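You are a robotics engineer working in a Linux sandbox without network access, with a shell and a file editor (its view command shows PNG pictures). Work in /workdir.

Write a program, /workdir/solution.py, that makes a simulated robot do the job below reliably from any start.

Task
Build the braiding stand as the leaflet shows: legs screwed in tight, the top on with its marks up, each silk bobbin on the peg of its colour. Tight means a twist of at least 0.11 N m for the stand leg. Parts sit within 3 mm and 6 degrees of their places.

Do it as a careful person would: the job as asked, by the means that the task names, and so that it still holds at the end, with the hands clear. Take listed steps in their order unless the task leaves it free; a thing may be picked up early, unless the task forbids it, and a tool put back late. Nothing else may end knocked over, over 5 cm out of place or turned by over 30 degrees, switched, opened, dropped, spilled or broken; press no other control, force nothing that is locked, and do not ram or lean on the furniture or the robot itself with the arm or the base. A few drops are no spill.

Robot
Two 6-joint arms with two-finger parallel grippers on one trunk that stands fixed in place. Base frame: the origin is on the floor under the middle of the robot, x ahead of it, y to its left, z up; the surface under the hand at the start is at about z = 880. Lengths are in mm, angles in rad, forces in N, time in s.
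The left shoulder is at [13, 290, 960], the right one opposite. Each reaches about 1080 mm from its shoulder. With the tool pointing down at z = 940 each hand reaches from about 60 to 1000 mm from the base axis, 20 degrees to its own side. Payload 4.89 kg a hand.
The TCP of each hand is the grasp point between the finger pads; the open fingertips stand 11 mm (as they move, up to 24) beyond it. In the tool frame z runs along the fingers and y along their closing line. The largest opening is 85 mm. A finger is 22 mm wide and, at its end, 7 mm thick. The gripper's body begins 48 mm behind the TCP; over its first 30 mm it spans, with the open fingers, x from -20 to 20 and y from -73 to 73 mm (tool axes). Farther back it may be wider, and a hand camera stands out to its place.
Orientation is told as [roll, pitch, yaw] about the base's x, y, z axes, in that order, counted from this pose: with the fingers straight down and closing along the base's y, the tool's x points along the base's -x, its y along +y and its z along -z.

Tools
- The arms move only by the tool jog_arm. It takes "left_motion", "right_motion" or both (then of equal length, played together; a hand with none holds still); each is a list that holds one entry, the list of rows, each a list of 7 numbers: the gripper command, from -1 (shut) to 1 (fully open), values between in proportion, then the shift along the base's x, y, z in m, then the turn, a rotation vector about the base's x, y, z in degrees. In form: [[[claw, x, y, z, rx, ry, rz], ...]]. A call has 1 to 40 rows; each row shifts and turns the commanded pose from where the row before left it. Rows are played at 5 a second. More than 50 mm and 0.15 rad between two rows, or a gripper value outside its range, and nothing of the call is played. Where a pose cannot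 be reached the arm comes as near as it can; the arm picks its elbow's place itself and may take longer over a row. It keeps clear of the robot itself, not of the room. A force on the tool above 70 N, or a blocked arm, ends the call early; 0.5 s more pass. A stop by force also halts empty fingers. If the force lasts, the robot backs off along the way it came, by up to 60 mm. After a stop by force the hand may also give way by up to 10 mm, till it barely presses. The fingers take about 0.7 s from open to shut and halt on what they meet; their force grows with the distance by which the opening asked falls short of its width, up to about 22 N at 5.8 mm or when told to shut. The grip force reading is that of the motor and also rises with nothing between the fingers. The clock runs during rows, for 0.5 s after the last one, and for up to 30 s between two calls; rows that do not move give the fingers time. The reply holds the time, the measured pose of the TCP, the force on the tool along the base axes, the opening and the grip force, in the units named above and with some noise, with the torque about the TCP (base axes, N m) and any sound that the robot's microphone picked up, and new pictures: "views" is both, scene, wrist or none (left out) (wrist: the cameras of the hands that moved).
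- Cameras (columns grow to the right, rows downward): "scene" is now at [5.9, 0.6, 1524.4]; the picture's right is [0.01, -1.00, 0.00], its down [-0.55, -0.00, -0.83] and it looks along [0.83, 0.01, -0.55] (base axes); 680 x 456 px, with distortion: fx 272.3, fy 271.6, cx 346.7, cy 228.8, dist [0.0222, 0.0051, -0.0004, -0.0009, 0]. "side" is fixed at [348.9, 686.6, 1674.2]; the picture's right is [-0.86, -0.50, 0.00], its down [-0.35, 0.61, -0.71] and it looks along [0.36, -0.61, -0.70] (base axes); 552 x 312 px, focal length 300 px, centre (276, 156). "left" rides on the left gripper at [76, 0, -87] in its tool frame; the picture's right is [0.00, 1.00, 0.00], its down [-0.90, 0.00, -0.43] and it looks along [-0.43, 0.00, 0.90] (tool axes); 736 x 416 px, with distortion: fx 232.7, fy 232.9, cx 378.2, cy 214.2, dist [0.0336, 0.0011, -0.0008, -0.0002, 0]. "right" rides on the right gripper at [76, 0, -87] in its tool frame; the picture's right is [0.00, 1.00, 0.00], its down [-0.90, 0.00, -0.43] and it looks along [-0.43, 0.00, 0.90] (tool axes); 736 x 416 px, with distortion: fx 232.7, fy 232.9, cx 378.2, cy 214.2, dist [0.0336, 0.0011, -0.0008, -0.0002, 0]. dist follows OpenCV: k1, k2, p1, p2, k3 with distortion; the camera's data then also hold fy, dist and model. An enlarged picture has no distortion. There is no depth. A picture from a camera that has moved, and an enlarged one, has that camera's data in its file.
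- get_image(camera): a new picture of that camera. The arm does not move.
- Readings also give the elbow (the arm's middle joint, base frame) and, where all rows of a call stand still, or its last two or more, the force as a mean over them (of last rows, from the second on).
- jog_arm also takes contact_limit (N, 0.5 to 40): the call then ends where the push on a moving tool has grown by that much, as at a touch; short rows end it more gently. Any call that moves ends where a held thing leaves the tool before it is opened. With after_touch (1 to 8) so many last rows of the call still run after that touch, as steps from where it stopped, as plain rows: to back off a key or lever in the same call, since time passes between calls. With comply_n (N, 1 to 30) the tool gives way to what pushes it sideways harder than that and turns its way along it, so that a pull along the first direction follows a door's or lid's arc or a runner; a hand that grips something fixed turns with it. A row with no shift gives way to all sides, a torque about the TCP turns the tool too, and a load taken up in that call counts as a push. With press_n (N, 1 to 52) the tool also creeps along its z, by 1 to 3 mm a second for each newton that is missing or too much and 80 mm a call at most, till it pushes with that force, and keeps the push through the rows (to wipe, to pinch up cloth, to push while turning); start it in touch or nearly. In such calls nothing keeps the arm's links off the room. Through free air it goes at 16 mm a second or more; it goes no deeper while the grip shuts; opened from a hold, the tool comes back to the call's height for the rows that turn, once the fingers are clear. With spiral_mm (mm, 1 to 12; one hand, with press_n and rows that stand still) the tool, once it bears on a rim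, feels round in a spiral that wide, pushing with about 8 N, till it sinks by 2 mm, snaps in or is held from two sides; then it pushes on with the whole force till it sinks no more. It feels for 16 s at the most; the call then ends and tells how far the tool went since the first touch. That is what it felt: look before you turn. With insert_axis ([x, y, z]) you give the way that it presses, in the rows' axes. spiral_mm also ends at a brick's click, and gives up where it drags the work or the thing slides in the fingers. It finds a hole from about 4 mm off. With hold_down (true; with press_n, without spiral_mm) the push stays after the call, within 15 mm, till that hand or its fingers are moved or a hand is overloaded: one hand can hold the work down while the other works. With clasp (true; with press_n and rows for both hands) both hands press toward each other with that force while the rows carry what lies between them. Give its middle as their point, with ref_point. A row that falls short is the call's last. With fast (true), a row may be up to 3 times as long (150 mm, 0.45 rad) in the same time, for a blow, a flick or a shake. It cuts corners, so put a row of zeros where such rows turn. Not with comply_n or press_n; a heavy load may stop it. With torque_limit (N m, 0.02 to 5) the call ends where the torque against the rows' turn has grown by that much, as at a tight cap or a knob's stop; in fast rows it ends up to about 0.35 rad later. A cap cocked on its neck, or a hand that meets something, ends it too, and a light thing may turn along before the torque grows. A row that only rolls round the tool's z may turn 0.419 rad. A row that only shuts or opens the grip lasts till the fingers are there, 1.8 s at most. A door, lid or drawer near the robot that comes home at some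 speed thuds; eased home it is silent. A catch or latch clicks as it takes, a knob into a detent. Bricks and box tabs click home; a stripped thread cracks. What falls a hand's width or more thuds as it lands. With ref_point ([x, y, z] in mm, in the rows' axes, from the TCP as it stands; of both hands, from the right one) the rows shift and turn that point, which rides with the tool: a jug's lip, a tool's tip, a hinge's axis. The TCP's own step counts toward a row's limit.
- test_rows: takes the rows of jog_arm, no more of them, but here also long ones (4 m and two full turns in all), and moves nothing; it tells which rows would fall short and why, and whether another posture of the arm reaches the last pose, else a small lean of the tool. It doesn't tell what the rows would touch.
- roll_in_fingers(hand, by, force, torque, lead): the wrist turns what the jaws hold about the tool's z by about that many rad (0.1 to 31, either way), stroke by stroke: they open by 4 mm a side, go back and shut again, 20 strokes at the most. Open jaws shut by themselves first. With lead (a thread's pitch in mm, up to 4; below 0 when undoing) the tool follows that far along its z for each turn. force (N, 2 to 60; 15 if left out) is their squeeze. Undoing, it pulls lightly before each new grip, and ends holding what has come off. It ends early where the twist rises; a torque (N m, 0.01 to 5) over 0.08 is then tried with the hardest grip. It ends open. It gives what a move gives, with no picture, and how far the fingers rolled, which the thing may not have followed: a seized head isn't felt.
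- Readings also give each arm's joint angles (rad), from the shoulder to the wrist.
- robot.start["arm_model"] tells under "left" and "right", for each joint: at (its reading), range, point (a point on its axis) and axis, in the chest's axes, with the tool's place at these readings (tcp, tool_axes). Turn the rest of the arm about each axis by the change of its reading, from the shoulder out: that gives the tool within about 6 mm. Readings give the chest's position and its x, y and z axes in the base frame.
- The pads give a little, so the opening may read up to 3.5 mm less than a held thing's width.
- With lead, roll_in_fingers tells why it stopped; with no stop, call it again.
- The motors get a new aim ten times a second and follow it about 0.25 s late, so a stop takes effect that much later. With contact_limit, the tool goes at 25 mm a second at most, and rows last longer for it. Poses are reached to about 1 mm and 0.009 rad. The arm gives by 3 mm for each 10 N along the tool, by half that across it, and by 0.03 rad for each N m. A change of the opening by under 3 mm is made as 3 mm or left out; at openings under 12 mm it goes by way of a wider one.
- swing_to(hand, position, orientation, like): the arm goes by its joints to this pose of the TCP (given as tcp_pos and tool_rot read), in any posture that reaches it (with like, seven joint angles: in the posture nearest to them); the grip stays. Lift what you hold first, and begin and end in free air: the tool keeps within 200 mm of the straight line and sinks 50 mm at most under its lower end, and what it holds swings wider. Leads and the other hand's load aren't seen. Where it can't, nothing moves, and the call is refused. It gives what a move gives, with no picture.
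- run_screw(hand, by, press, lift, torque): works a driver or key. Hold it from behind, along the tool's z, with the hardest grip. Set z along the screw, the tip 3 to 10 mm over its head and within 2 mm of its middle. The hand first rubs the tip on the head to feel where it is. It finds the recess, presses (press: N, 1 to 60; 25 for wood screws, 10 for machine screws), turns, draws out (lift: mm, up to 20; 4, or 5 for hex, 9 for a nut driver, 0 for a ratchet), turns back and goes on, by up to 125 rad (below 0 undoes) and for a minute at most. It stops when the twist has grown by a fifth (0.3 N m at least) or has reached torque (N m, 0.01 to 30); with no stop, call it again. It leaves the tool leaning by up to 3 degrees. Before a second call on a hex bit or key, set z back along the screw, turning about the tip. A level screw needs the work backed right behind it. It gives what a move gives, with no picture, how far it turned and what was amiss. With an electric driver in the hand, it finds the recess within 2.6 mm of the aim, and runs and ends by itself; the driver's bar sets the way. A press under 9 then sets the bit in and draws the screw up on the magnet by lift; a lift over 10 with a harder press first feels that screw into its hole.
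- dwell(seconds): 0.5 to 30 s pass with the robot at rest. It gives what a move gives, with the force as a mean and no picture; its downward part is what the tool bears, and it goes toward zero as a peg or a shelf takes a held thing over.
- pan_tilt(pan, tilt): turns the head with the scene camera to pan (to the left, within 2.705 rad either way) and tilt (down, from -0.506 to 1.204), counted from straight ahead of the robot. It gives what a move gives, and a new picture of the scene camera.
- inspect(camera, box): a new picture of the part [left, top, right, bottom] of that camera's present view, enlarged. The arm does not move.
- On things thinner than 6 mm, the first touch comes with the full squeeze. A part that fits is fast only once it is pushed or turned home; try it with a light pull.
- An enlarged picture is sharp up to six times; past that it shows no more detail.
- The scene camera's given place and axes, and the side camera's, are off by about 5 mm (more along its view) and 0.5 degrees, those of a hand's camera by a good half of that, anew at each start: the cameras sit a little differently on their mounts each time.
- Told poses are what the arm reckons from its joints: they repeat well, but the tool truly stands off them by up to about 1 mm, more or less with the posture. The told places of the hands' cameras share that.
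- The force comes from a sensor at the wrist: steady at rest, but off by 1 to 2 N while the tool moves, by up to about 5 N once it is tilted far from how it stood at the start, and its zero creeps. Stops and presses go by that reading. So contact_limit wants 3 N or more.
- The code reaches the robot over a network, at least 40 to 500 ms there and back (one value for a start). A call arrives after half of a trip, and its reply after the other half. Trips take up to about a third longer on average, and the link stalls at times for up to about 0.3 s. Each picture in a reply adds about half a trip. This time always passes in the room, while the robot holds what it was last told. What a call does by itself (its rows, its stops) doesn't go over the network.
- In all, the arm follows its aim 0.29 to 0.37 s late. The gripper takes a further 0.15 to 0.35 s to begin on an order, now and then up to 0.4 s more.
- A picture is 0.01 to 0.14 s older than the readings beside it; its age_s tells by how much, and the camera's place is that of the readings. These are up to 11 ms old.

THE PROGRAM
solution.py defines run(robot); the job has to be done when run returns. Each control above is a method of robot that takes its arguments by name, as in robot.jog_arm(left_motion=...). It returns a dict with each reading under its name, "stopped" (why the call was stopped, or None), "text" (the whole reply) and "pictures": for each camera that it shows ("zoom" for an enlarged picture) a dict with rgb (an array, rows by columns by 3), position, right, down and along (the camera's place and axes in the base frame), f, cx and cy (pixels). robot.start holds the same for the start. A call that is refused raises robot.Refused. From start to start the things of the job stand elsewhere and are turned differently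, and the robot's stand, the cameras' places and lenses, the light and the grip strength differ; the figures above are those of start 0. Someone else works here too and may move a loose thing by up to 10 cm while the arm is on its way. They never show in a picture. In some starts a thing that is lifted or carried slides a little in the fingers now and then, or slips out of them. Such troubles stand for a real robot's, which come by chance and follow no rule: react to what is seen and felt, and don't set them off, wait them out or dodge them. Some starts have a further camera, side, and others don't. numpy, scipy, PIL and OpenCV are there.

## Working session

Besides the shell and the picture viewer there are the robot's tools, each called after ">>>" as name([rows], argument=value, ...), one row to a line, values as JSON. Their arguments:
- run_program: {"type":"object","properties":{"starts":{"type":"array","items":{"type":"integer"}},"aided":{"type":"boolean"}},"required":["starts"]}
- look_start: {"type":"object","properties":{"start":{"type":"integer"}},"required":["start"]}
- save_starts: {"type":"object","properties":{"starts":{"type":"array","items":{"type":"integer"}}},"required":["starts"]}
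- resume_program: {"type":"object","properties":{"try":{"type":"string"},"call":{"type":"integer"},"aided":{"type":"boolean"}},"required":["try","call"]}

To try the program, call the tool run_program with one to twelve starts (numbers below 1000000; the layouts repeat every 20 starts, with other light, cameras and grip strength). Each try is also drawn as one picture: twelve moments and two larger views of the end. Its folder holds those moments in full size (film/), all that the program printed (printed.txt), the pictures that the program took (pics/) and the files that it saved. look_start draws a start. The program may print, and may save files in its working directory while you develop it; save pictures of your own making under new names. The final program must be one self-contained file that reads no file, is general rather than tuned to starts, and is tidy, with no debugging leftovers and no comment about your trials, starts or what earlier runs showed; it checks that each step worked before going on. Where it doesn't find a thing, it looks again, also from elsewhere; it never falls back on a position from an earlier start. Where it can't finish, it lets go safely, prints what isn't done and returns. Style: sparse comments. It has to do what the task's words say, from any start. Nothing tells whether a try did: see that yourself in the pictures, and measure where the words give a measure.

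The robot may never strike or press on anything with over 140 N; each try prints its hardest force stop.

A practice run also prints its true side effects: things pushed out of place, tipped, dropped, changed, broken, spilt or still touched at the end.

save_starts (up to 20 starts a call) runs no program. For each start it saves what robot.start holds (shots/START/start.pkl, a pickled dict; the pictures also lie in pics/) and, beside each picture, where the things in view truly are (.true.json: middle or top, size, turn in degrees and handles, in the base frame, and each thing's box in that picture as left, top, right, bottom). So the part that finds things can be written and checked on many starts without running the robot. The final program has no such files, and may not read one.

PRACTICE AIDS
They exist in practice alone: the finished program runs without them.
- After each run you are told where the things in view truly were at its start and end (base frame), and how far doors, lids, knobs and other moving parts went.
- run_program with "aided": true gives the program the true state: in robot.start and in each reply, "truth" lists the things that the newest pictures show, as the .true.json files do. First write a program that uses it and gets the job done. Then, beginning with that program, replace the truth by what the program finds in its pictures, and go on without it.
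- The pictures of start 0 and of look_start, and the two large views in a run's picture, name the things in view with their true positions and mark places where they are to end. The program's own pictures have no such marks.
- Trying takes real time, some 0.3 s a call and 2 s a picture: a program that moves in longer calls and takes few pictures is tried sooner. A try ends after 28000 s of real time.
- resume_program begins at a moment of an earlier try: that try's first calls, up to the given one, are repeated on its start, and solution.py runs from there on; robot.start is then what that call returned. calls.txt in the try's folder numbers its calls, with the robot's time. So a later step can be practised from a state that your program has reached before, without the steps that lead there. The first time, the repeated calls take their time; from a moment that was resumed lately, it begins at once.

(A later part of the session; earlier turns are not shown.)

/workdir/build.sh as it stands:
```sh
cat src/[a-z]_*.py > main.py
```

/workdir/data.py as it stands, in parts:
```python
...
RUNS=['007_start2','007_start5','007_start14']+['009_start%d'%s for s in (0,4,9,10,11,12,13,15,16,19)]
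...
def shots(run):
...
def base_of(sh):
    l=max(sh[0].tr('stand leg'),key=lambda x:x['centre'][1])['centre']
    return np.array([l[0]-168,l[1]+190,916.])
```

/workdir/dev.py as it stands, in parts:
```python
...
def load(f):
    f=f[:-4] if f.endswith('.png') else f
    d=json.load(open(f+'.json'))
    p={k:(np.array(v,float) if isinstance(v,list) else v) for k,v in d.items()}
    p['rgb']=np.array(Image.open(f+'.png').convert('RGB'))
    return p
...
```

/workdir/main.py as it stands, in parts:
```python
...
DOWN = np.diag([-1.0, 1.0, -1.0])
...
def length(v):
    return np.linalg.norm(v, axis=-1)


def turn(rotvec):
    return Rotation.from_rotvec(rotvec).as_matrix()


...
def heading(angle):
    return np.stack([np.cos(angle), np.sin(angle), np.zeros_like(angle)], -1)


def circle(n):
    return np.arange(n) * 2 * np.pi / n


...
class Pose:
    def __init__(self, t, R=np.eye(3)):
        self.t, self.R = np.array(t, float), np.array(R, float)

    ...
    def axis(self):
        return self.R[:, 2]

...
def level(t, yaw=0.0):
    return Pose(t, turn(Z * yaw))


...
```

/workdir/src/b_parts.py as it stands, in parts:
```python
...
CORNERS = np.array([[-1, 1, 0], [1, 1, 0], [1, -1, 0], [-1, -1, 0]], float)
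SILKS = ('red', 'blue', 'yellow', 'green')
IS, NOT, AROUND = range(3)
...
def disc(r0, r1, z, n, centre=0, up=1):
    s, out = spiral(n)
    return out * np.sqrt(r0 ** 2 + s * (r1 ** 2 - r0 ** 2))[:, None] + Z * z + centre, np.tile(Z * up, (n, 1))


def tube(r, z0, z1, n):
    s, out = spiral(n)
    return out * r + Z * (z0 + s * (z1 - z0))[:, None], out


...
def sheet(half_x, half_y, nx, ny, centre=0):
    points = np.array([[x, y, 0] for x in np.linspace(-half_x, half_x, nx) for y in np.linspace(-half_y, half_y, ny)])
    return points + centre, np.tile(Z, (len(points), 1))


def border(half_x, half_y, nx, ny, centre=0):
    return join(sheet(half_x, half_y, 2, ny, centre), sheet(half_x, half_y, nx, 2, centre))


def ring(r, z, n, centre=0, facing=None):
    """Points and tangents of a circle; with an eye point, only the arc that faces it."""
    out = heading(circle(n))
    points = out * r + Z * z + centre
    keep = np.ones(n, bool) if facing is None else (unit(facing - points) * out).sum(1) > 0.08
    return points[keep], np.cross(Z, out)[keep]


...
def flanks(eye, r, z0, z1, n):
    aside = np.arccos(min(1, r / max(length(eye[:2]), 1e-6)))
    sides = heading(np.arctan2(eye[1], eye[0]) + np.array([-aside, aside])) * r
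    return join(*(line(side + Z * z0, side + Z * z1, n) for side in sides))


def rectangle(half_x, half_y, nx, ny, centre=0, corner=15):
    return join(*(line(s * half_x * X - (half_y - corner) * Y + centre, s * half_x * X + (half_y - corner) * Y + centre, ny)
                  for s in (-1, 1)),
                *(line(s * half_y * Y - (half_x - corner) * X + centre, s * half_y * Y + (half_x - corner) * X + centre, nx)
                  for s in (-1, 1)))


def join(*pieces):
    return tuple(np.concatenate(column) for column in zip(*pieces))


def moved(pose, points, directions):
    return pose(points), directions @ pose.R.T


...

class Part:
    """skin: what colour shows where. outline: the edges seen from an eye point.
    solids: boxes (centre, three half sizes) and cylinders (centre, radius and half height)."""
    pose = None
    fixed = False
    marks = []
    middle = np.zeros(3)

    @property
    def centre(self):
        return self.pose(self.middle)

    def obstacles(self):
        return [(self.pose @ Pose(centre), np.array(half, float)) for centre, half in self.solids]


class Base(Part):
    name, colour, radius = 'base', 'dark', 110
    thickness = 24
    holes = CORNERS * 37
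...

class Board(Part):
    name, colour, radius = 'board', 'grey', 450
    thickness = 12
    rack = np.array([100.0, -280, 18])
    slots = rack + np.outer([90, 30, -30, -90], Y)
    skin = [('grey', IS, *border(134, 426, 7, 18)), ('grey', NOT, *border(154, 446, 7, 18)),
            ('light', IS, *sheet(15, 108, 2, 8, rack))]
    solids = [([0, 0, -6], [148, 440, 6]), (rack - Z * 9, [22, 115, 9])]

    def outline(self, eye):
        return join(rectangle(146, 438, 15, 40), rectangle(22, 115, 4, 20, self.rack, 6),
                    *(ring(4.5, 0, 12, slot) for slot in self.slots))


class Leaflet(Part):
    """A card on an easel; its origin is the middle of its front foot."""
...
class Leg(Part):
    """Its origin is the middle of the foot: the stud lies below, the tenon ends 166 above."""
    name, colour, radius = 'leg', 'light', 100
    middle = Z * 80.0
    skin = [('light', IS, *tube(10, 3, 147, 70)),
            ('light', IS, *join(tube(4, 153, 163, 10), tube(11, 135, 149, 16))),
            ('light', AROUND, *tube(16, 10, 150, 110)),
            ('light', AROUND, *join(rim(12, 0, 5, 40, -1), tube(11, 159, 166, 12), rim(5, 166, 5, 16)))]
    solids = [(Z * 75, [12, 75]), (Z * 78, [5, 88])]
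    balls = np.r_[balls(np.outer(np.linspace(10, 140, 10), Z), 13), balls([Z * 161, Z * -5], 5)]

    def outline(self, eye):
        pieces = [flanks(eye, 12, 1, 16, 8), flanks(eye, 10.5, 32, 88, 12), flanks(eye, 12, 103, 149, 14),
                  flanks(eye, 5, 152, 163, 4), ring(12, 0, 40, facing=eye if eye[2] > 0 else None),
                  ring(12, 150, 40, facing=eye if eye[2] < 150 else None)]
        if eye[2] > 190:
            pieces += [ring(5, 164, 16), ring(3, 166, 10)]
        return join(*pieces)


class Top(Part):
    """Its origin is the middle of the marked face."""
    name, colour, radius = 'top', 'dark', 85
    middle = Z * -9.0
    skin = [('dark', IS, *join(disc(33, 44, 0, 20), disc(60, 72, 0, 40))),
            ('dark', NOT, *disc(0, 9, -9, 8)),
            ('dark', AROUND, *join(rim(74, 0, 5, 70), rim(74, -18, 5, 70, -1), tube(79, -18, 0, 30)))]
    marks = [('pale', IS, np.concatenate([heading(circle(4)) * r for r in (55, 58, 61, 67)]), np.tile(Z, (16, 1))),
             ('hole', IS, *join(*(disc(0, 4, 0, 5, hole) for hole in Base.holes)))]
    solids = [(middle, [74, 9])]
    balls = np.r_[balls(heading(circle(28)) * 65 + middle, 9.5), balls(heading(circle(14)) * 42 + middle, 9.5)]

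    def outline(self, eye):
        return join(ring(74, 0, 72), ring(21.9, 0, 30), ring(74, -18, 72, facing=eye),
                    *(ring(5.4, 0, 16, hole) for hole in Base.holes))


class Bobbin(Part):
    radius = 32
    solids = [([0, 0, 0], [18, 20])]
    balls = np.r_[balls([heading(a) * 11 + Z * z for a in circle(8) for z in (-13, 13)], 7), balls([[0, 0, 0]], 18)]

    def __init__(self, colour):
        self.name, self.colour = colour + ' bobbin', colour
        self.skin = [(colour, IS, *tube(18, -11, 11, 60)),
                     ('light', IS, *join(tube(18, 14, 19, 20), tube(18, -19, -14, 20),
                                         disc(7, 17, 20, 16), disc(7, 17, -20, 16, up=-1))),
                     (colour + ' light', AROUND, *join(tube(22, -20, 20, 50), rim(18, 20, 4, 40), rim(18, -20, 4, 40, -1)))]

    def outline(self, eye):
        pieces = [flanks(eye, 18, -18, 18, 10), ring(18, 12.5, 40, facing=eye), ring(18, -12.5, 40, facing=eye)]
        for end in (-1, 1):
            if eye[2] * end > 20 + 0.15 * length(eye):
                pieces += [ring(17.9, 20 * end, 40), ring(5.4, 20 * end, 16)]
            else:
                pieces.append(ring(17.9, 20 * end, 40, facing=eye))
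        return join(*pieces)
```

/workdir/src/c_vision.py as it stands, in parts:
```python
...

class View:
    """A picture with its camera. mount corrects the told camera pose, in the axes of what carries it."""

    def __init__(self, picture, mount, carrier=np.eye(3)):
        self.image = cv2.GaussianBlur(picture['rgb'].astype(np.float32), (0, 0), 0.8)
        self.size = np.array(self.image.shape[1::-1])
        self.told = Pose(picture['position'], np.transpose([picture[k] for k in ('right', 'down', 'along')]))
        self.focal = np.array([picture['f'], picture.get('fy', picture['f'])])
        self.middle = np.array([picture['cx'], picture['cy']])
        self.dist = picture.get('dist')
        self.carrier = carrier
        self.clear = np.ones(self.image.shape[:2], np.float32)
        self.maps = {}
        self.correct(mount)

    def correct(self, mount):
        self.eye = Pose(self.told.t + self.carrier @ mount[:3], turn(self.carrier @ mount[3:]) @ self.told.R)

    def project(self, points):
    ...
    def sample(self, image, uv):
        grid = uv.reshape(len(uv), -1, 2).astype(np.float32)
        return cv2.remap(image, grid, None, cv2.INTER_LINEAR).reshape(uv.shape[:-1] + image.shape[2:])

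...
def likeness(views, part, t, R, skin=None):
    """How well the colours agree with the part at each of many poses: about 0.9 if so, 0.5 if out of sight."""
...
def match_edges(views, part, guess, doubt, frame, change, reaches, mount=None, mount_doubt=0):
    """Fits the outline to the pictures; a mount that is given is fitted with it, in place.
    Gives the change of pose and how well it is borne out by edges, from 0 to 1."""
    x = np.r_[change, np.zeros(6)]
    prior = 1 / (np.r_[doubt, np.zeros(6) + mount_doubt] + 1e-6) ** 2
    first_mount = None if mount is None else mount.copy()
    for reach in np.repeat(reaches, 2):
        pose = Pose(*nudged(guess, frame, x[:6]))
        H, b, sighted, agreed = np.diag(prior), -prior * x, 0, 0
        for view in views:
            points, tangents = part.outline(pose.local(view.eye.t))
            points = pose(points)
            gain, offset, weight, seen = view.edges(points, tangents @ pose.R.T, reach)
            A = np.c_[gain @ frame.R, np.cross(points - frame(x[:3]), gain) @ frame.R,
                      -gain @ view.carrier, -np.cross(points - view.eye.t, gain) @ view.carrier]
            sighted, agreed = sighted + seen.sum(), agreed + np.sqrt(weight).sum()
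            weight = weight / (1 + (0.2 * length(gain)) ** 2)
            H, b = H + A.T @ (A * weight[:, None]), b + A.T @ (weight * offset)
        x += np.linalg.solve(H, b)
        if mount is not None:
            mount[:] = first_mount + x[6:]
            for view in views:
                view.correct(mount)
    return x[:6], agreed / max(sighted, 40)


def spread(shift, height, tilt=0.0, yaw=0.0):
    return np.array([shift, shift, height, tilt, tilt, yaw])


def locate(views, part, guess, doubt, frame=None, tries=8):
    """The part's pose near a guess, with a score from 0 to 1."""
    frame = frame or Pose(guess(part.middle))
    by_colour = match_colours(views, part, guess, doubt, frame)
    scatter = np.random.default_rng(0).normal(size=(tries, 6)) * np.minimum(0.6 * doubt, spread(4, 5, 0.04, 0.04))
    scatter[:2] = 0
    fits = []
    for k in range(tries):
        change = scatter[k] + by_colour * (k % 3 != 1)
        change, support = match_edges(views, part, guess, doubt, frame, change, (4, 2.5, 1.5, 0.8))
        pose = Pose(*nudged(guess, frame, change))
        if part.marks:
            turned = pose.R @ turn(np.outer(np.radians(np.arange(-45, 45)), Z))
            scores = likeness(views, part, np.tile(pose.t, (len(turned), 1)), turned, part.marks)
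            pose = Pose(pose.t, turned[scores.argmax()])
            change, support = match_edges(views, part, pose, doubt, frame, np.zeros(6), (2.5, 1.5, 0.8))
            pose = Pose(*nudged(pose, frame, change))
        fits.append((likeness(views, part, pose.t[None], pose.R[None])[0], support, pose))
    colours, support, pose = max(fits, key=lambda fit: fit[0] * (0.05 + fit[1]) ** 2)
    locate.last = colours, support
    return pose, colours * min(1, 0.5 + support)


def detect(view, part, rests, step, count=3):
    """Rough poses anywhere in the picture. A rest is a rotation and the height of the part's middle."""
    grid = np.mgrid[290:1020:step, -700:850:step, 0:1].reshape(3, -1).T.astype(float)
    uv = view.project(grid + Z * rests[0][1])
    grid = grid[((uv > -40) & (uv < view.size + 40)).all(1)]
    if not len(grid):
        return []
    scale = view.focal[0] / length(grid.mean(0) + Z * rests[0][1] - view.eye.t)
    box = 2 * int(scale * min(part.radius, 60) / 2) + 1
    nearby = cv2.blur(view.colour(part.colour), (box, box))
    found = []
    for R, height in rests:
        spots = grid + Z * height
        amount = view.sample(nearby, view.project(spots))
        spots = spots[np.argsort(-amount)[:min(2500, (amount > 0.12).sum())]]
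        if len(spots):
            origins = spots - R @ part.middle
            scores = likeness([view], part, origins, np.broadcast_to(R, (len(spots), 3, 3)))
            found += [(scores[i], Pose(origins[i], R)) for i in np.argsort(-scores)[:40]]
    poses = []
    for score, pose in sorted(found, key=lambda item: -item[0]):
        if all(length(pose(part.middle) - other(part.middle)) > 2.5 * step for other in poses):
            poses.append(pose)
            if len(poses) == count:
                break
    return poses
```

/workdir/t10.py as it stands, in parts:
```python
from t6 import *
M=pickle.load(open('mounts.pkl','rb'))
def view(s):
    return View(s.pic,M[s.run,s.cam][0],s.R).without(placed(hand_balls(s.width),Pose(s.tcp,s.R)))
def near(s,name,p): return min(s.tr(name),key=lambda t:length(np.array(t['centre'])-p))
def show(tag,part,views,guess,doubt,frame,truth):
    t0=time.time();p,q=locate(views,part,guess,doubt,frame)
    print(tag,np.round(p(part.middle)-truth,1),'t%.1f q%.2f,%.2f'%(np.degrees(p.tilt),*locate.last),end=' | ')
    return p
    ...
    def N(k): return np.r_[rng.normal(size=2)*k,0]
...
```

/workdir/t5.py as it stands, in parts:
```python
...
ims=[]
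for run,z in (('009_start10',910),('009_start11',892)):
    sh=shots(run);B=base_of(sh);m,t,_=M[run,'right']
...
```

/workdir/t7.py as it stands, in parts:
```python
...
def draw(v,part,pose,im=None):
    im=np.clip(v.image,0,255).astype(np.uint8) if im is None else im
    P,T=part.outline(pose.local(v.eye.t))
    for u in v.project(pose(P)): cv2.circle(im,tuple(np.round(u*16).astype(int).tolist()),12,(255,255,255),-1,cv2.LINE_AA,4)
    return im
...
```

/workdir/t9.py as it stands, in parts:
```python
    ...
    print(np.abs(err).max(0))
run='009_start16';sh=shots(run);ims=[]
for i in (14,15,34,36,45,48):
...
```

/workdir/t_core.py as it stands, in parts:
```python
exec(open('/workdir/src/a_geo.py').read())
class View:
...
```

```bash
cd /workdir && python3 - <<'E'
s=open('/workdir/src/c_vision.py').read()
s=s.replace('''class View:
    """A picture with its camera. mount corrects the told camera pose, in the axes of what carries it."""

    def __init__(self, picture, mount, carrier=np.eye(3)):''','''def camera_pose(picture):
    return Pose(picture['position'], np.transpose([picture[k] for k in ('right', 'down', 'along')]))


class View:
    """A picture with its camera. mount corrects the told camera pose, in the camera's own axes."""

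    def __init__(self, picture, mount):''')
s=s.replace("Pose(picture['position'], np.transpose([picture[k] for k in ('right', 'down', 'along')]))\n        self.focal","camera_pose(picture)\n        self.focal")
s=s.replace("        self.carrier = carrier\n","")
s=s.replace("self.eye = Pose(self.told.t + self.carrier @ mount[:3], turn(self.carrier @ mount[3:]) @ self.told.R)","self.eye = self.told @ Pose(mount[:3], turn(mount[3:]))")
s=s.replace("view.carrier","view.told.R")
s=s.replace("    locate.last = colours, support\n    return pose, colours * min(1, 0.5 + support)","    return pose, np.sqrt(colours * support)")
a=s.index('def detect(')
s=s[:a]+'''def detect(view, part, floor, count=3):
    """Rough poses of the part anywhere in the picture, as if it rested at the height of floor."""
    grid = np.mgrid[290:1020:part.step, -700:850:part.step, 0:1].reshape(3, -1).T + Z * floor
    uv = view.project(grid)
    grid = grid[((uv > -40) & (uv < view.size + 40)).all(1)]
    if not len(grid):
        return []
    scale = view.focal[0] / length(grid.mean(0) - view.eye.t)
    box = 2 * int(scale * part.step) + 1
    nearby = cv2.blur(view.colour(part.colour) * view.clear, (box, box))
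    found = []
    for R, height in part.rests:
        amount = sum(view.sample(nearby, view.project(grid + Z * height + R @ point)) for point in part.probes)
        order = np.argsort(-amount)[:min(800, (amount > 0.15 * len(part.probes)).sum())]
        if len(order):
            origins = grid[order] + Z * height - R @ part.middle
            scores = likeness([view], part, origins, np.broadcast_to(R, (len(order), 3, 3)))
            found += [(scores[i], Pose(origins[i], R)) for i in np.argsort(-scores)[:40]]
    poses = []
    for score, pose in sorted(found, key=lambda item: -item[0]):
        if score > 0.4 and all(length(pose(part.middle) - other(part.middle)) > 2.5 * part.step for other in poses):
            poses.append(pose)
            if len(poses) == count:
                break
    return poses


class Camera:
    def __init__(self, robot, name):
        picture = robot.start['pictures'][name]
        self.robot, self.name = robot, name
        self.size = np.array(picture['rgb'].shape[1::-1])
        self.focal, self.middle = picture['f'], np.array([picture['cx'], picture['cy']])
        self.mount = np.zeros(6)

    def wide(self):
        return View(self.robot.get_image(camera=self.name)['pictures'][self.name], self.mount)

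    def close(self, eye, points, margin):
        """An enlarged view of these points from the camera's present pose, eye."""
        local = eye.local(np.atleast_2d(points))
        depth = np.maximum(local[:, 2:], 20)
        low, high = (np.clip((local[:, :2] + side * margin) / depth * self.focal + self.middle, 0, self.size)
                     for side in (-1, 1))
        low, high = low.min(0), high.max(0)
        half = self.size / 2 * np.clip(((high - low) / self.size).max(), 1 / 6, 0.98)
        centre = np.clip((low + high) / 2, half, self.size - half)
        box = [int(edge) for edge in (*(centre - half), *(centre + half))]
        return View(self.robot.inspect(camera=self.name, box=box)['pictures']['zoom'], self.mount)
'''
open('/workdir/src/c_vision.py','w').write(s)

s=open('/workdir/src/b_parts.py').read()
a=s.index('class Part:');b=s.index('class Board(')
s=s[:a]+'''def slant(point, lean, back=0):
    """A tool pose that points at point from back mm away, leaning by so many degrees."""
    R = turn(Y * np.radians(lean)) @ DOWN
    return Pose(point - back * R[:, 2], R)


def lying(tilt, height, n):
    return [(turn(Z * yaw) @ turn(Y * np.radians(tilt)), height) for yaw in circle(n)]


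class Grasps:
    """Tool poses in a part's frame with their costs; each is tried all round the part's axis."""

    def __init__(self, opening, width, kinds):
        self.opening, self.width = opening, width
        self.tools = [level(0, yaw) @ tool for tool, _ in kinds for yaw in circle(24)]
        self.t, self.R = np.array([tool.t for tool in self.tools]), np.array([tool.R for tool in self.tools])
        self.costs = np.repeat([cost for _, cost in kinds], 24)


class Part:
    """skin: what colour shows where. outline: the edges seen from an eye point.
    solids: boxes (centre, three half sizes) and cylinders (centre, radius and half height).
    rests: the ways it can lie, each a rotation and the height of its middle.
    rise: how far above a grasp the hand hovers. hover: how far above its seat the part does."""
    pose = seat = None
    done = False
    marks = []
    middle = np.zeros(3)
    probes = np.zeros((1, 3))
    balls = np.zeros((0, 4))
    enough = 0.62

    @property
    def centre(self):
        return self.pose(self.middle)

    def obstacles(self):
        return [(self.pose @ Pose(centre), np.array(half, float)) for centre, half in self.solids]


class Base(Part):
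    """Its origin is the middle of its upper face."""
    name, colour, radius = 'base', 'dark', 110
    thickness = 24
    holes = CORNERS * 37
    pegs = dict(zip(SILKS, CORNERS * [36, 102, 0]))
    skin = [('dark', IS, *join(sheet(64, 66, 4, 4), sheet(66, 122, 2, 7), sheet(6, 124, 2, 7))),
            ('dark', NOT, *border(84, 144, 5, 9)),
            *((colour, IS, *disc(11, 20, 0, 14, peg)) for colour, peg in pegs.items())]
    solids = [([0, 0, -12], [70, 130, 12]), *((peg + Z * 13, [4, 13]) for peg in pegs.values())]
    rests, step, probes = lying(0, 24, 24), 12, CORNERS * 50

    def outline(self, eye):
        return join(rectangle(70, 130, 15, 30), *(ring(4.1, 0.2, 14, hole) for hole in self.holes),
                    *(ring(21, 0.2, 40, peg) for peg in self.pegs.values()))


'''+s[b:]
s=s.replace('''    name, colour, radius = 'board', 'grey', 450
''','''    """Its origin is the middle of its upper face."""
    name, colour, radius = 'board', 'grey', 450
''')
s=s.replace('''    def obstacles(self):
        return [(self.pose @ self.face @ Pose(Z * -60), np.array([153, 210, 60.0]))]
''','''    def obstacles(self):
        return [(self.pose @ self.face @ Pose(Z * -60), np.array([153, 210, 60.0]))]

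    def hides(self, eye, point):
        a, b = (self.pose @ self.face).local(np.array([eye, point]))
        return a[2] > 0 > b[2] and (np.abs(a + (b - a) * a[2] / (a[2] - b[2]))[:2] < [153, 210]).all()
''')
s=s.replace('''    balls = np.r_[balls(np.outer(np.linspace(10, 140, 10), Z), 13), balls([Z * 161, Z * -5], 5)]
''','''    balls = np.r_[balls(np.outer(np.linspace(10, 140, 10), Z), 13), balls([Z * 161, Z * -5], 5)]
    rests = lying(0, 85, 1) + lying(90, 12, 24) + lying(70, 35, 16) + lying(40, 68, 12)
    step, probes, enough = 10, np.outer([-60, 0, 60], Z), 0.52
    in_line = [Grasps(44, 24, [(slant(Z * 125, 0), 0)])]
    grasps = in_line + [Grasps(44, 24, [(slant(Z * 122, side * lean, back), 12) for side in (-1, 1)
                                        for lean, back in ((20, 4), (35, 20), (45, 20), (55, 20))])]
    rise, hover, force = 78, 30, 4
    loose_height, pitch = 5, 1.25
    screwed = 0.0
''')
s=s.replace('''    balls = np.r_[balls(heading(circle(28)) * 65 + middle, 9.5), balls(heading(circle(14)) * 42 + middle, 9.5)]
''','''    balls = np.r_[balls(heading(circle(28)) * 65 + middle, 9.5), balls(heading(circle(14)) * 42 + middle, 9.5)]
    rests, step, probes = lying(0, 9, 1), 10, heading(circle(4)) * 55
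    grasps = [Grasps(72, 55, [(slant([0, side * 46.5, 4.5], 0), 0) for side in (-1, 1)])]
    rise, hover, force = 38, 42, 10
''')
s=s.replace('''balls([[0, 0, 0]], 18)]

''','''balls([[0, 0, 0]], 18)]
    rests, step = lying(0, 20, 1) + lying(90, 18, 12)[:6], 8
    ends = (Pose(0), Pose(0, turn(X * np.pi)))
    by_side = [(end @ slant(Z, lean, 12), abs(lean + 15) / 25)
               for end in ends for lean in (-55, -45, -33, -22, -12, 0, 12, 22, 33, 45, 55)]
    by_ends = [(Pose(0, turn(X * side * np.pi / 2)) @ slant(0 * Z, 0, 10), 3) for side in (-1, 1)]
    grasps = [Grasps(54, 36, by_side), Grasps(45, 36, [(tool, cost + 3) for tool, cost in by_side]),
              Grasps(54, 40, by_ends)]
    rise, hover, force = 50, 48, 10

''')
s+='''

class Tenons(Part):
    """The upper ends of the four legs, in the frame of the base."""
    name, radius = 'legs', 0
    middle = Z * 155.0
    skin = [('light', IS, *join(*(moved(Pose(hole), *tube(4, 153, 163, 12)) for hole in Base.holes)))]

    def outline(self, eye):
        return join(*(moved(Pose(hole), *join(ring(12, 150, 30), ring(5, 164, 14), ring(3, 166, 10),
                                              flanks(eye - hole, 5, 152, 163, 4))) for hole in Base.holes))
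'''
open('/workdir/src/b_parts.py','w').write(s)
s=open('/workdir/src/a_geo.py').read()
s=s.replace("self.t, self.R = np.array(t, float), np.array(R, float)","self.t, self.R = np.zeros(3) + t, np.array(R, float)")
open('/workdir/src/a_geo.py','w').write(s)
s=open('/workdir/src/b_parts.py').read()
s=s.replace('''    by_side = [(end @ slant(Z, lean, 12), abs(lean + 15) / 25)
               for end in ends for''','''    by_side = [(end @ slant(Z, lean, 12), abs(lean + 15) / 25)
               for end in ends for''')
open('/workdir/src/b_parts.py','w').write(s)
E
sh build.sh; python3 - <<'E'
# mounts into camera axes
from data import *
from main import *
M=pickle.load(open('mounts.pkl','rb'));N={}
for (run,h),(m,t,y) in M.items():
    s=[s for s in shots(run) if s.cam==h][0];C=camera_pose(s.meta).R.T@s.R
    N[run,h]=(np.r_[C@m[:3],C@m[3:]],t,y)
pickle.dump(N,open('mounts2.pkl','wb'))
E
sed -i "s/mounts.pkl/mounts2.pkl/; s/M\[s.run,s.cam\]\[0\],s.R)/M[s.run,s.cam][0])/; s/'t%.1f q%.2f,%.2f'%(np.degrees(p.tilt),\*locate.last)/'t%.1f q%.2f'%(np.degrees(p.tilt),q)/" t10.py
cat > t14.py <<'E'
from t10 import *
ims=[]
for run in RUNS[3:]:
    sh=shots(run);B=base_of(sh);t0=time.time();mount=np.zeros(6)
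    full=View(sh[0].pic,mount);tiles=[View(s.pic,mount) for s in sh[1:4]]
    c=sorted((locate([full],Base(),p,spread(10,2,0,.15),tries=3) for p in detect(full,Base(),892)),key=lambda x:-x[1]);p=c[0][0]
    print(run[4:],'base',np.round(p.t-B),np.round([x[1] for x in c],2),'%.1fs'%(time.time()-t0),end=' ')
    bp,q=locate([full]+tiles,Board(),p@Pose([50,30,-24]),spread(60,2,0,.08),tries=3);print('board',np.round(bp.t-B-[68,0,-24]),'%.1f q%.2f'%(np.degrees(bp.yaw),q),end=' ')
    lp,q=locate([full]+tiles,Leaflet(),bp@Pose([170,-100,-12]),np.array([15,60,1,0,0,.04]),tries=3);print('leaf',np.round(lp.t-B-[232,-143,-36]),'%.1f q%.2f'%(np.degrees(lp.yaw),q),'%.1fs'%(time.time()-t0))
    b=level(*M[run,'right'][1:]);tv=[tiles[1]]
    p1,q=locate(tv,Base(),p,spread(5,2,0,.05));mount=np.zeros(6)
    d=p1.t-b.t;mount[:3]=-d@full.told.R
    for v in [full]+tiles: v.correct(mount)
    _,sup=match_edges(tiles,Base(),b,spread(.3,.3,0,.002),b,np.zeros(6),(4,2.5,1.5,1),mount,(4,4,6,.01,.01,.01));full.correct(mount)
    hv=[view(s) for s in sh if s.cam!='scene' and not s.zoom];hv=hv[:3]+[view(s) for s in sh if s.cam=='right' and not s.zoom][:3]
    t0=time.time()
    for tag,vs in(('scene',tiles),('hands',hv),('2',[hv[0],hv[3]])):
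        bp2,q=locate(vs,Board(),bp+-d,spread(6,1,0,.02),tries=3);lp2,q2=locate(vs,Leaflet(),lp+-d,spread(6,1,0,.02),tries=3)
        print('  ',tag,np.round(bp2.t-B-[68,0,-24],1),'%.1f q%.2f'%(np.degrees(bp2.yaw),q),np.round(lp2.t-B-[232,-143,-36],1),'%.1f q%.2f'%(np.degrees(lp2.yaw),q2),end='')
    print(' %.1fs'%(time.time()-t0))
    ims+=[draw(hv[1],Leaflet(),lp2,draw(hv[1],Board(),bp2)),draw(tiles[1],Leaflet(),lp2,draw(tiles[1],Board(),bp2))[:416]]
Image.fromarray(np.vstack([np.hstack(ims[k:k+2]) for k in (0,4,16)])).save('v/a.png')
E
python3 t14.py
```

```text
start0 base [ 6. -3. -2.] [0.76] 0.4s board [-1. -1. -2.] -1.6 q0.56 leaf [ 2. -4. -2.] -0.1 q0.70 0.8s
   scene [-8.8  3.7  1.2] -1.7 q0.51 [-3.1  1.4  2.1] 0.1 q0.66   hands [-4.4  9.8  2.4] -0.1 q0.53 [-6.5  1.1  2.5] 0.5 q0.57   2 [-7.9  3.9  1. ] -1.6 q0.56 [-3.8  1.   1.8] 0.3 q0.55 1.0s
start4 base [11.  1.  4.] [0.85] 0.4s board [4. 1. 7.] -1.2 q0.58 leaf [ 9. 10.  6.] -0.5 q0.72 0.7s
   scene [-2.5 -1.4  1.4] 0.2 q0.65 [ 0.1 11.5  1.1] -0.0 q0.63   hands [-3.3  1.6  1.9] -0.3 q0.59 [11.8 12.4  1.3] 0.1 q0.55   2 [-3.7  1.2  1.9] -0.3 q0.63 [1.4 9.  0.9] -0.0 q0.48 1.0s
start9 base [  2. -10.   3.] [0.87] 0.4s board [ -5. -17.   9.] 0.6 q0.60 leaf [-35. -15.   8.] 1.7 q0.57 0.8s
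   scene [-5.9 -6.2  4.3] 0.2 q0.58 [-41.  -14.    2.2] 1.2 q0.47   hands [-7.3 -4.   5.1] 0.1 q0.57 [-12.6  -3.4   2.9] 0.0 q0.64   2 [-2.3 -4.6  1.8] -0.1 q0.62 [-34.   -5.8   2.5] 0.9 q0.38 1.1s
start10 base [ 4. -3. -2.] [0.78] 0.4s board [-2. -3. -3.] -1.3 q0.55 leaf [ 2. -4. -3.] 0.2 q0.74 0.8s
   scene [-8.4  1.9  3.2] -1.5 q0.50 [-3.9 -0.8  3.3] -0.0 q0.69   hands [-3.5  0.7  1.7] -0.5 q0.54 [-3.7 -0.7  4. ] -0.3 q0.55   2 [-2.8  0.7  3. ] -0.4 q0.62 [-4.1 -1.7  4.1] 0.1 q0.59 1.0s
start11 base [0. 9. 3.] [0.76] 0.4s board [-9. 11.  7.] -1.6 q0.57 leaf [-55.   4.   7.] -1.7 q0.57 0.8s
   scene [-5.5  1.7  1.9] -0.9 q0.53 [-50.8 -12.3   1.3] -0.2 q0.60   hands [-4.  -4.3  1.8] -0.6 q0.55 [-52.1  -6.1   2.2] -1.4 q0.43   2 [-4.2 -2.   1. ] -0.8 q0.58 [-53.   -5.2   1.9] -1.5 q0.48 1.0s
start12 base [4. 3. 0.] [0.79] 0.4s board [-2.  4.  2.] -1.3 q0.61 leaf [-2.  1.  2.] 0.3 q0.72 0.7s
   scene [-5.8  1.3  1.2] -1.0 q0.56 [-4.8 -1.   1.5] -0.2 q0.67   hands [-4.4  0.7  0.1] -1.0 q0.56 [-6.4 -1.7  0.8] -0.0 q0.65   2 [-5.6  0.9  0.5] -0.8 q0.58 [-5.2 -1.2  1.2] -0.3 q0.68 1.0s
start13 base [5. 7. 7.] [0.87 0.87] 0.4s board [-1.  8. 10.] -1.0 q0.59 leaf [-1.  6. 11.] -0.1 q0.69 0.8s
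   scene [-5.1  0.   0.1] -1.1 q0.56 [-5.  -0.6  1.5] -0.2 q0.64   hands [-4.2 -0.2 -0.1] -0.9 q0.57 [-7.9 -3.3  0.8] 1.1 q0.63   2 [-3.3 -0.2 -0.3] -1.0 q0.57 [-5.2 -0.9  1.3] -0.4 q0.69 1.0s
start15 base [11.  1.  0.] [0.89] 0.4s board [ 7.  1. -0.] -1.2 q0.58 leaf [ 5. -1.  1.] -0.0 q0.70 0.8s
   scene [-3.5  1.  -0.8] -1.0 q0.54 [-4.1 -0.5  1.1] -0.2 q0.66   hands [-2.   2.4 -0.6] -0.1 q0.64 [-6.1 -0.6  0.6] 0.0 q0.62   2 [-12.5  -0.3  -0.6] -1.4 q0.56 [-4.6 -0.4  0.6] -0.2 q0.62 1.0s
start16 base [ 6. 10.  2.] [0.83 0.83] 0.5s board [-2. 10.  6.] -0.2 q0.59 leaf [-44.  -2.   6.] 0.5 q0.56 1.0s
   scene [-5.3 -0.2  1.3] -0.1 q0.62 [-53.3  -5.4   2. ] -0.3 q0.62   hands [-3.6  1.   1. ] -0.3 q0.58 [-49.4  -8.1   2.1] 0.7 q0.46   2 [-4.2  2.3  2.4] -0.3 q0.68 [-40.9  -6.4   1.9] 0.3 q0.53 1.1s
start19 base [1. 2. 3.] [0.86] 0.4s board [-5.  4.  3.] -1.1 q0.59 leaf [10.  4.  3.] 0.4 q0.74 0.8s
   scene [-3.4  0.5 -0.1] -1.1 q0.53 [ 7.3 -0.4 -0.5] -0.2 q0.68   hands [-2.4  2.6 -1.3] -0.5 q0.59 [-7.5 -3.4 -1.6] -0.4 q0.58   2 [-3.   3.7  0.6] -0.6 q0.58 [-7.8 -2.8 -0.4] 0.1 q0.54 1.1s
```

View /workdir/v/a.png

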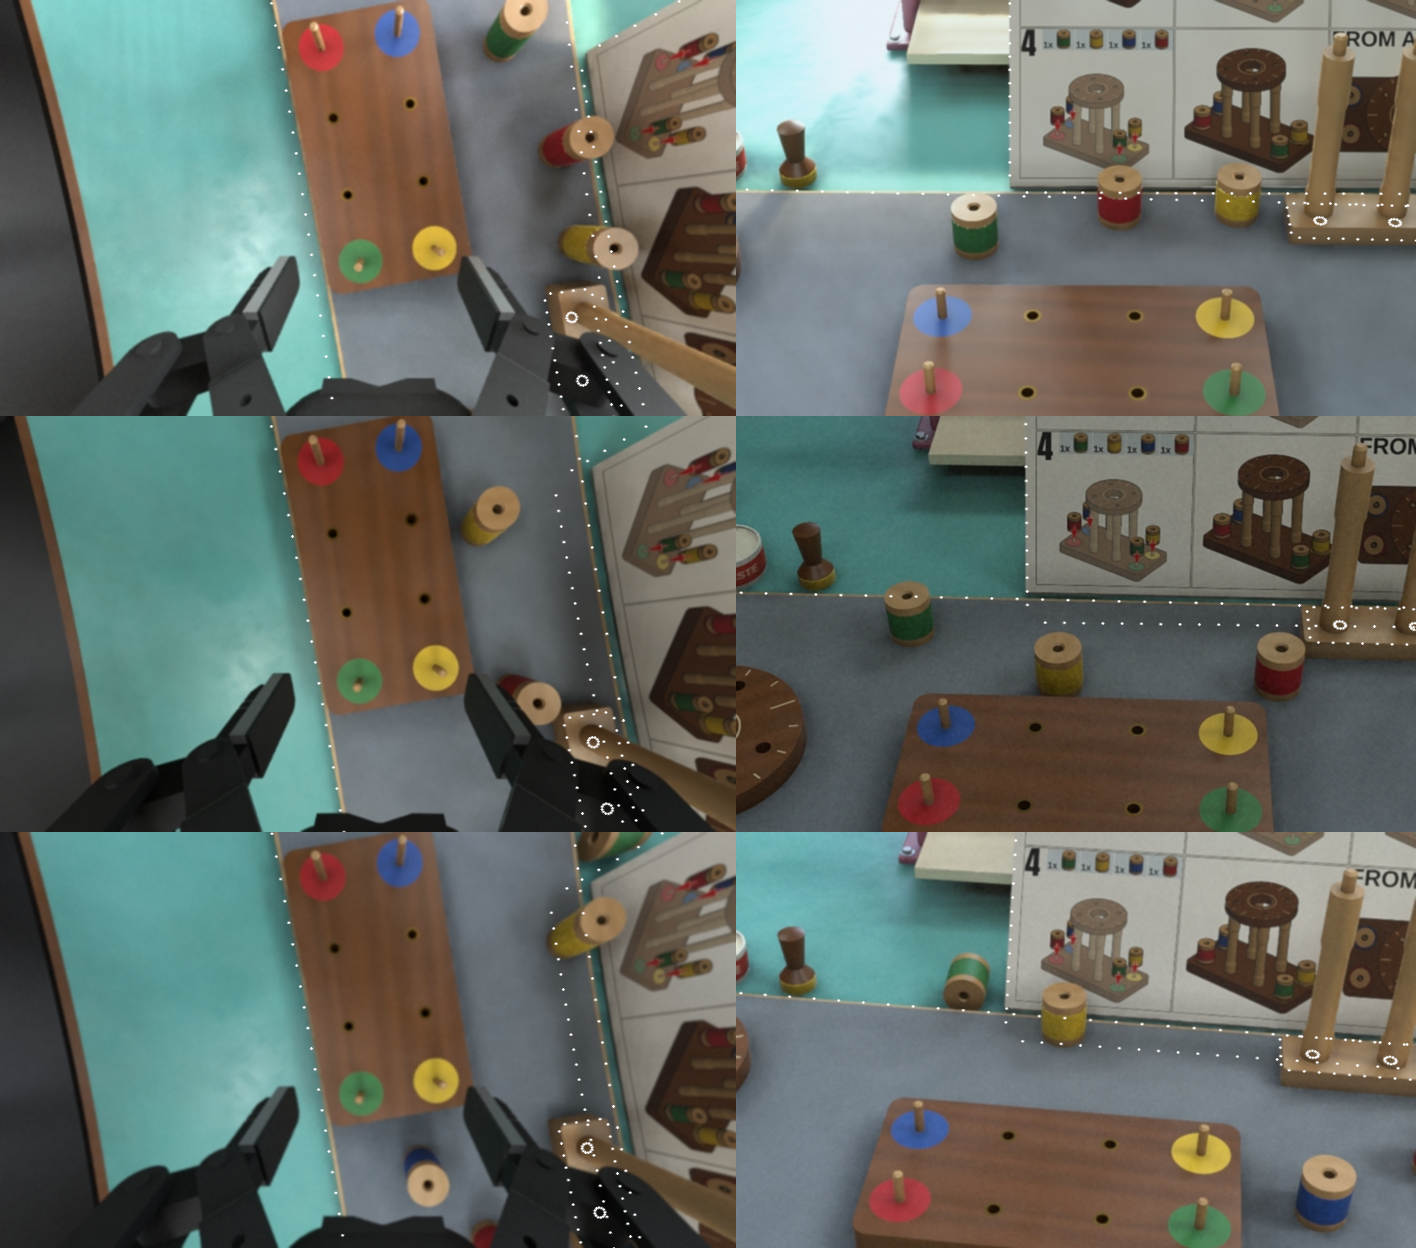

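```bash
cd /workdir && cat > t15.py <<'E'
from t10 import *
run='009_start0';sh=shots(run);B=base_of(sh);R=[s for s in sh if s.cam=='right'];L=[s for s in sh if s.cam=='left']
def rect(s,c,z,hx,hy,res):
    v=view(s);xs=np.arange(hx,-hx,-res);ys=np.arange(hy,-hy,-res)
    P=np.stack(np.broadcast_arrays(xs[:,None],ys[None],z),-1)+B+[*c,0]
    im=np.clip(v.sample(v.image,v.project(P)),0,255).astype(np.uint8)
    for x in np.arange(-hx,hx,10): im[min(int((hx-x)/res),len(xs)-1),::6]=(255,0,0) if x else (255,255,0)
    for y in np.arange(-hy,hy,10): im[::6,min(int((hy-y)/res),len(ys)-1)]=(255,0,0) if y else (255,255,0)
    return im
a=[rect(R[20],(168,-190),-6,60,60,.25),rect(R[20],(216,-190),-24,60,60,.25),rect(R[24],(168,-370),-6,60,60,.25)]
b=[rect(L[9],(216,440),-24,60,60,.25),rect(R[24],(-80,-440),-24,60,60,.25),rect(R[2],(-80,0),-24,60,60,.25)]
Image.fromarray(np.vstack([np.hstack(a),np.hstack(b)])).save('v/a.png')
E
python3 t15.py
```

```text
(no output)
```

View /workdir/v/a.png

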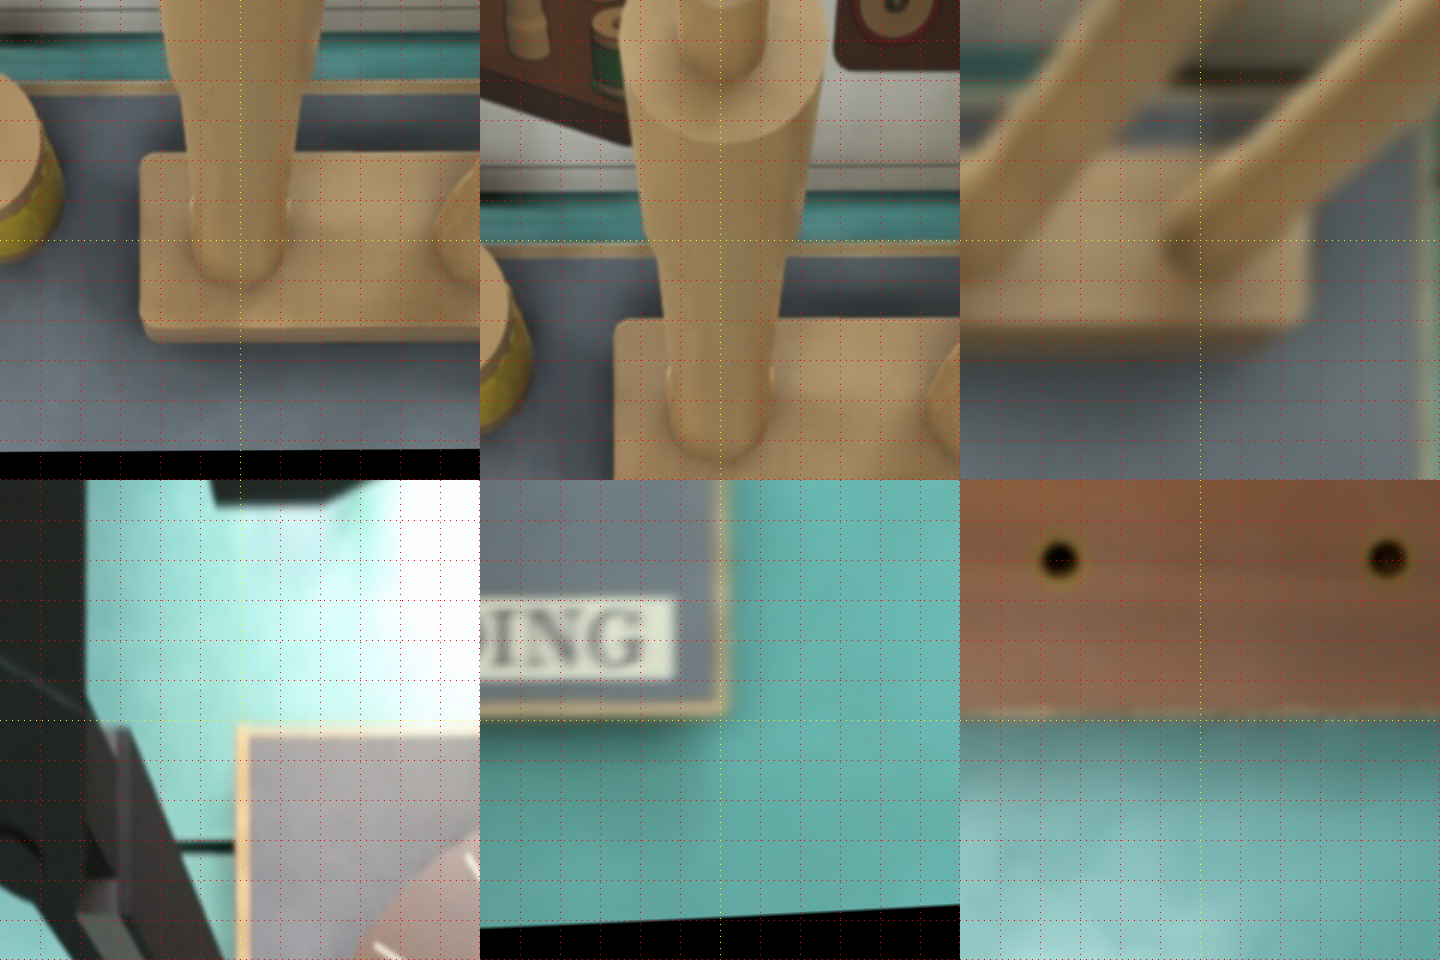

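```bash
cd /workdir && python3 - <<'E'
s=open('/workdir/src/b_parts.py').read()
s=s.replace('''def join(*pieces):''','''def block(eye, half_x, half_y, height, nx, ny, centre=0):
    """The silhouette of a block whose upper face lies at centre."""
    points, tangents = rectangle(half_x, half_y, nx, ny, centre, 6)
    outward = np.sign(points - centre) * (X + Y - np.abs(tangents))
    return points - Z * height * (((eye - points) * outward).sum(1, keepdims=True) > 0), tangents


def join(*pieces):''')
s=s.replace('''join(rectangle(146, 438, 15, 40), rectangle(22, 115, 4, 20, self.rack, 6),''','''join(block(eye, 147.5, 440.5, 12, 15, 40), block(eye, 22, 115, 18, 4, 20, self.rack),''')
s=s.replace('''    skin = [('grey', IS, *border(134, 426, 7, 18)), ('grey', NOT, *border(154, 446, 7, 18)),
''','''    skin = [('grey', IS, *border(136, 428, 7, 18)), ('grey', NOT, *border(156, 450, 7, 18, Z * -12)),
''')
open('/workdir/src/b_parts.py','w').write(s)
E
sh build.sh; sed -i 's/bp@Pose(\[170,-100,-12\]),np.array(\[15,60,1,0,0,.04\])/bp@Pose([164,-100,-12]),np.array([3,60,1,0,0,.01])/; s/Leaflet(),lp+-d,spread(6,1,0,.02)/Leaflet(),lp+-d,np.array([2,6,.5,0,0,.005])/; s/Board(),bp+-d,spread(6,1,0,.02)/Board(),Pose([*(bp.t-d)[:2],b.t[2]-24],bp.R),spread(6,.2,0,.02)/' t14.py; python3 t14.py
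```

```text
start0 base [ 6. -3. -2.] [0.76] 0.4s board [ 1. -3. -4.] -0.7 q0.55 leaf [ 3. -4. -3.] -0.2 q0.70 0.8s
   scene [-5.2  1.5  0.7] -0.5 q0.52 [-2.4  1.6  1.4] -0.0 q0.64   hands [-5.5  1.7  0.8] -0.6 q0.51 [-5.5  1.3  1.2] 0.3 q0.55   2 [-4.3  9.6  0.8] 0.1 q0.52 [-3.3  1.4  1.1] 0.1 q0.53 1.0s
start4 base [11.  1.  4.] [0.85] 0.4s board [8. 5. 5.] -0.7 q0.60 leaf [11. 10.  5.] -0.7 q0.73 0.7s
   scene [-2.7  3.8  1.7] -0.6 q0.51 [ 2.5 12.1 -0.6] -0.2 q0.62   hands [-1.2  5.   1.4] -0.4 q0.51 [ 5.1 12.6 -0.2] -0.7 q0.46   2 [-1.1  5.5  1.6] -0.3 q0.52 [ 3.  11.6 -0.4] -0.5 q0.48 1.1s
start9 base [  2. -10.   3.] [0.87] 0.4s board [  6. -15.   4.] 0.2 q0.57 leaf [12. -9.  5.] 1.0 q0.72 0.8s
   scene [ 0.2 -5.  -0.2] -0.0 q0.56 [12.8  0.2 -0.6] 1.3 q0.50   hands [ 3.4  0.1 -0.4] -0.6 q0.51 [ 5.8 -8.2 -0.9] 0.4 q0.61   2 [ 0.5 -0.6 -0.4] -0.1 q0.58 [ 7.5 -1.8 -0.9] 0.9 q0.53 1.1s
start10 base [ 4. -3. -2.] [0.78] 0.4s board [10. -7. -4.] -0.7 q0.55 leaf [ 3. -4. -4.] 0.1 q0.73 0.8s
   scene [-0.  -5.1  1.4] -0.0 q0.60 [-3.2 -0.9  2.8] -0.0 q0.69   hands [-0.2 -1.   1.2] -0.3 q0.59 [-5.3 -2.1  2.5] 0.2 q0.58   2 [-1.9  0.1  1.4] -0.8 q0.51 [-3.2 -2.1  3.1] 0.0 q0.59 1.1s
start11 base [0. 9. 3.] [0.76] 0.4s board [-1. 14.  4.] -2.8 q0.51 leaf [ -1. 103.   5.] -2.9 q0.52 0.8s
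   scene [-7.8  4.   1.1] -2.1 q0.45 [ 0.5 96.6  0. ] -2.9 q0.38   hands [-0.   8.2  1.1] -1.6 q0.49 [  3.  125.6   0.1] -2.6 q0.44   2 [-0.3  8.2  1.1] -1.2 q0.50 [ 2.3 77.8  0.1] -2.9 q0.43 1.1s
start12 base [4. 3. 0.] [0.79] 0.4s board [6. 1. 3.] -1.2 q0.57 leaf [-1.  1.  2.] -0.5 q0.75 0.9s
   scene [ 5.2  1.8 -0.1] -1.1 q0.52 [-4.8 -0.9  1.5] -0.3 q0.67   hands [ 1.9  0.5 -0.3] -0.8 q0.56 [-7.1 -1.6  1.3] -0.2 q0.65   2 [ 2.5  0.3 -0.3] -0.8 q0.56 [-5.2 -1.   1.5] -0.4 q0.67 1.1s
start13 base [5. 7. 7.] [0.87 0.87] 0.5s board [11.  1.  9.] -1.2 q0.52 leaf [11.  8.  8.] -0.3 q0.71 0.9s
   scene [6.8 4.3 0.3] -0.2 q0.53 [ 6.7  0.9 -1. ] -0.3 q0.65   hands [  2.2 -10.1   0.3] -1.0 q0.50 [ 4.8  0.6 -1.2] -0.1 q0.61   2 [  2.7 -10.5   0.3] -0.9 q0.53 [ 5.9  0.7 -1.2] -0.2 q0.63 1.1s
start15 base [11.  1.  0.] [0.89] 0.5s board [16.  2.  1.] -1.1 q0.55 leaf [ 8. -0.  1.] -0.5 q0.73 0.9s
   scene [-2.3  0.3 -0.2] -1.0 q0.51 [-4.1 -0.4  1.2] -0.2 q0.66   hands [ 4.7  1.8 -0.3] -1.2 q0.51 [-10.7  -1.4   0.9] -0.2 q0.57   2 [-2.4  6.6 -0.1] 0.2 q0.58 [-4.7 -0.2  1. ] -0.3 q0.62 1.1s
start16 base [ 6. 10.  2.] [0.83 0.83] 0.5s board [ 3. 10.  3.] 0.0 q0.58 leaf [14. 23.  4.] 0.5 q0.58 0.9s
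   scene [-1.2  1.2 -0.4] -0.1 q0.65 [ 5.  15.1 -0.1] 0.1 q0.48   hands [-1.3 -0.3 -0.5] -0.3 q0.65 [9.  0.1 0.2] 0.7 q0.45   2 [-1.2 -0.3 -0.5] -0.3 q0.62 [ 4.7 -0.1 -0.1] 0.2 q0.59 1.2s
start19 base [1. 2. 3.] [0.86] 0.5s board [4. 3. 4.] -0.4 q0.59 leaf [-2.  3.  5.] 0.2 q0.74 0.9s
   scene [-0.   0.4  0.6] -0.2 q0.58 [ 3.5 -0.9  2.2] -0.2 q0.68   hands [ 4.  -0.8  0.7] -0.4 q0.51 [ 0.4 -1.6  1.7] -0.2 q0.58   2 [4.9 0.8 0.6] -0.3 q0.53 [-5.2 -4.1  1.6] 0.0 q0.55 1.1s
```

```bash
cd /workdir && cat > t16.py <<'E'
from t10 import *
ims=[]
for run in ('009_start11','009_start16','009_start9','009_start0'):
    sh=shots(run);B=base_of(sh);v=View(sh[0].pic,np.zeros(6))
    im=draw(v,Leaflet(),level(B+[232,-143,-36]));uv=v.project(B+[200,0,0]).astype(int)
    m=np.repeat(v.colour('grey')[...,None],3,2)*255
    ims.append(np.hstack([a[uv[1]-110:uv[1]+90,uv[0]-180:uv[0]+200] for a in (im,m.astype(np.uint8))]))
Image.fromarray(np.vstack(ims)).resize((1368,1440),Image.BICUBIC).save('v/a.png')
E
python3 t16.py
```

```text
(no output)
```

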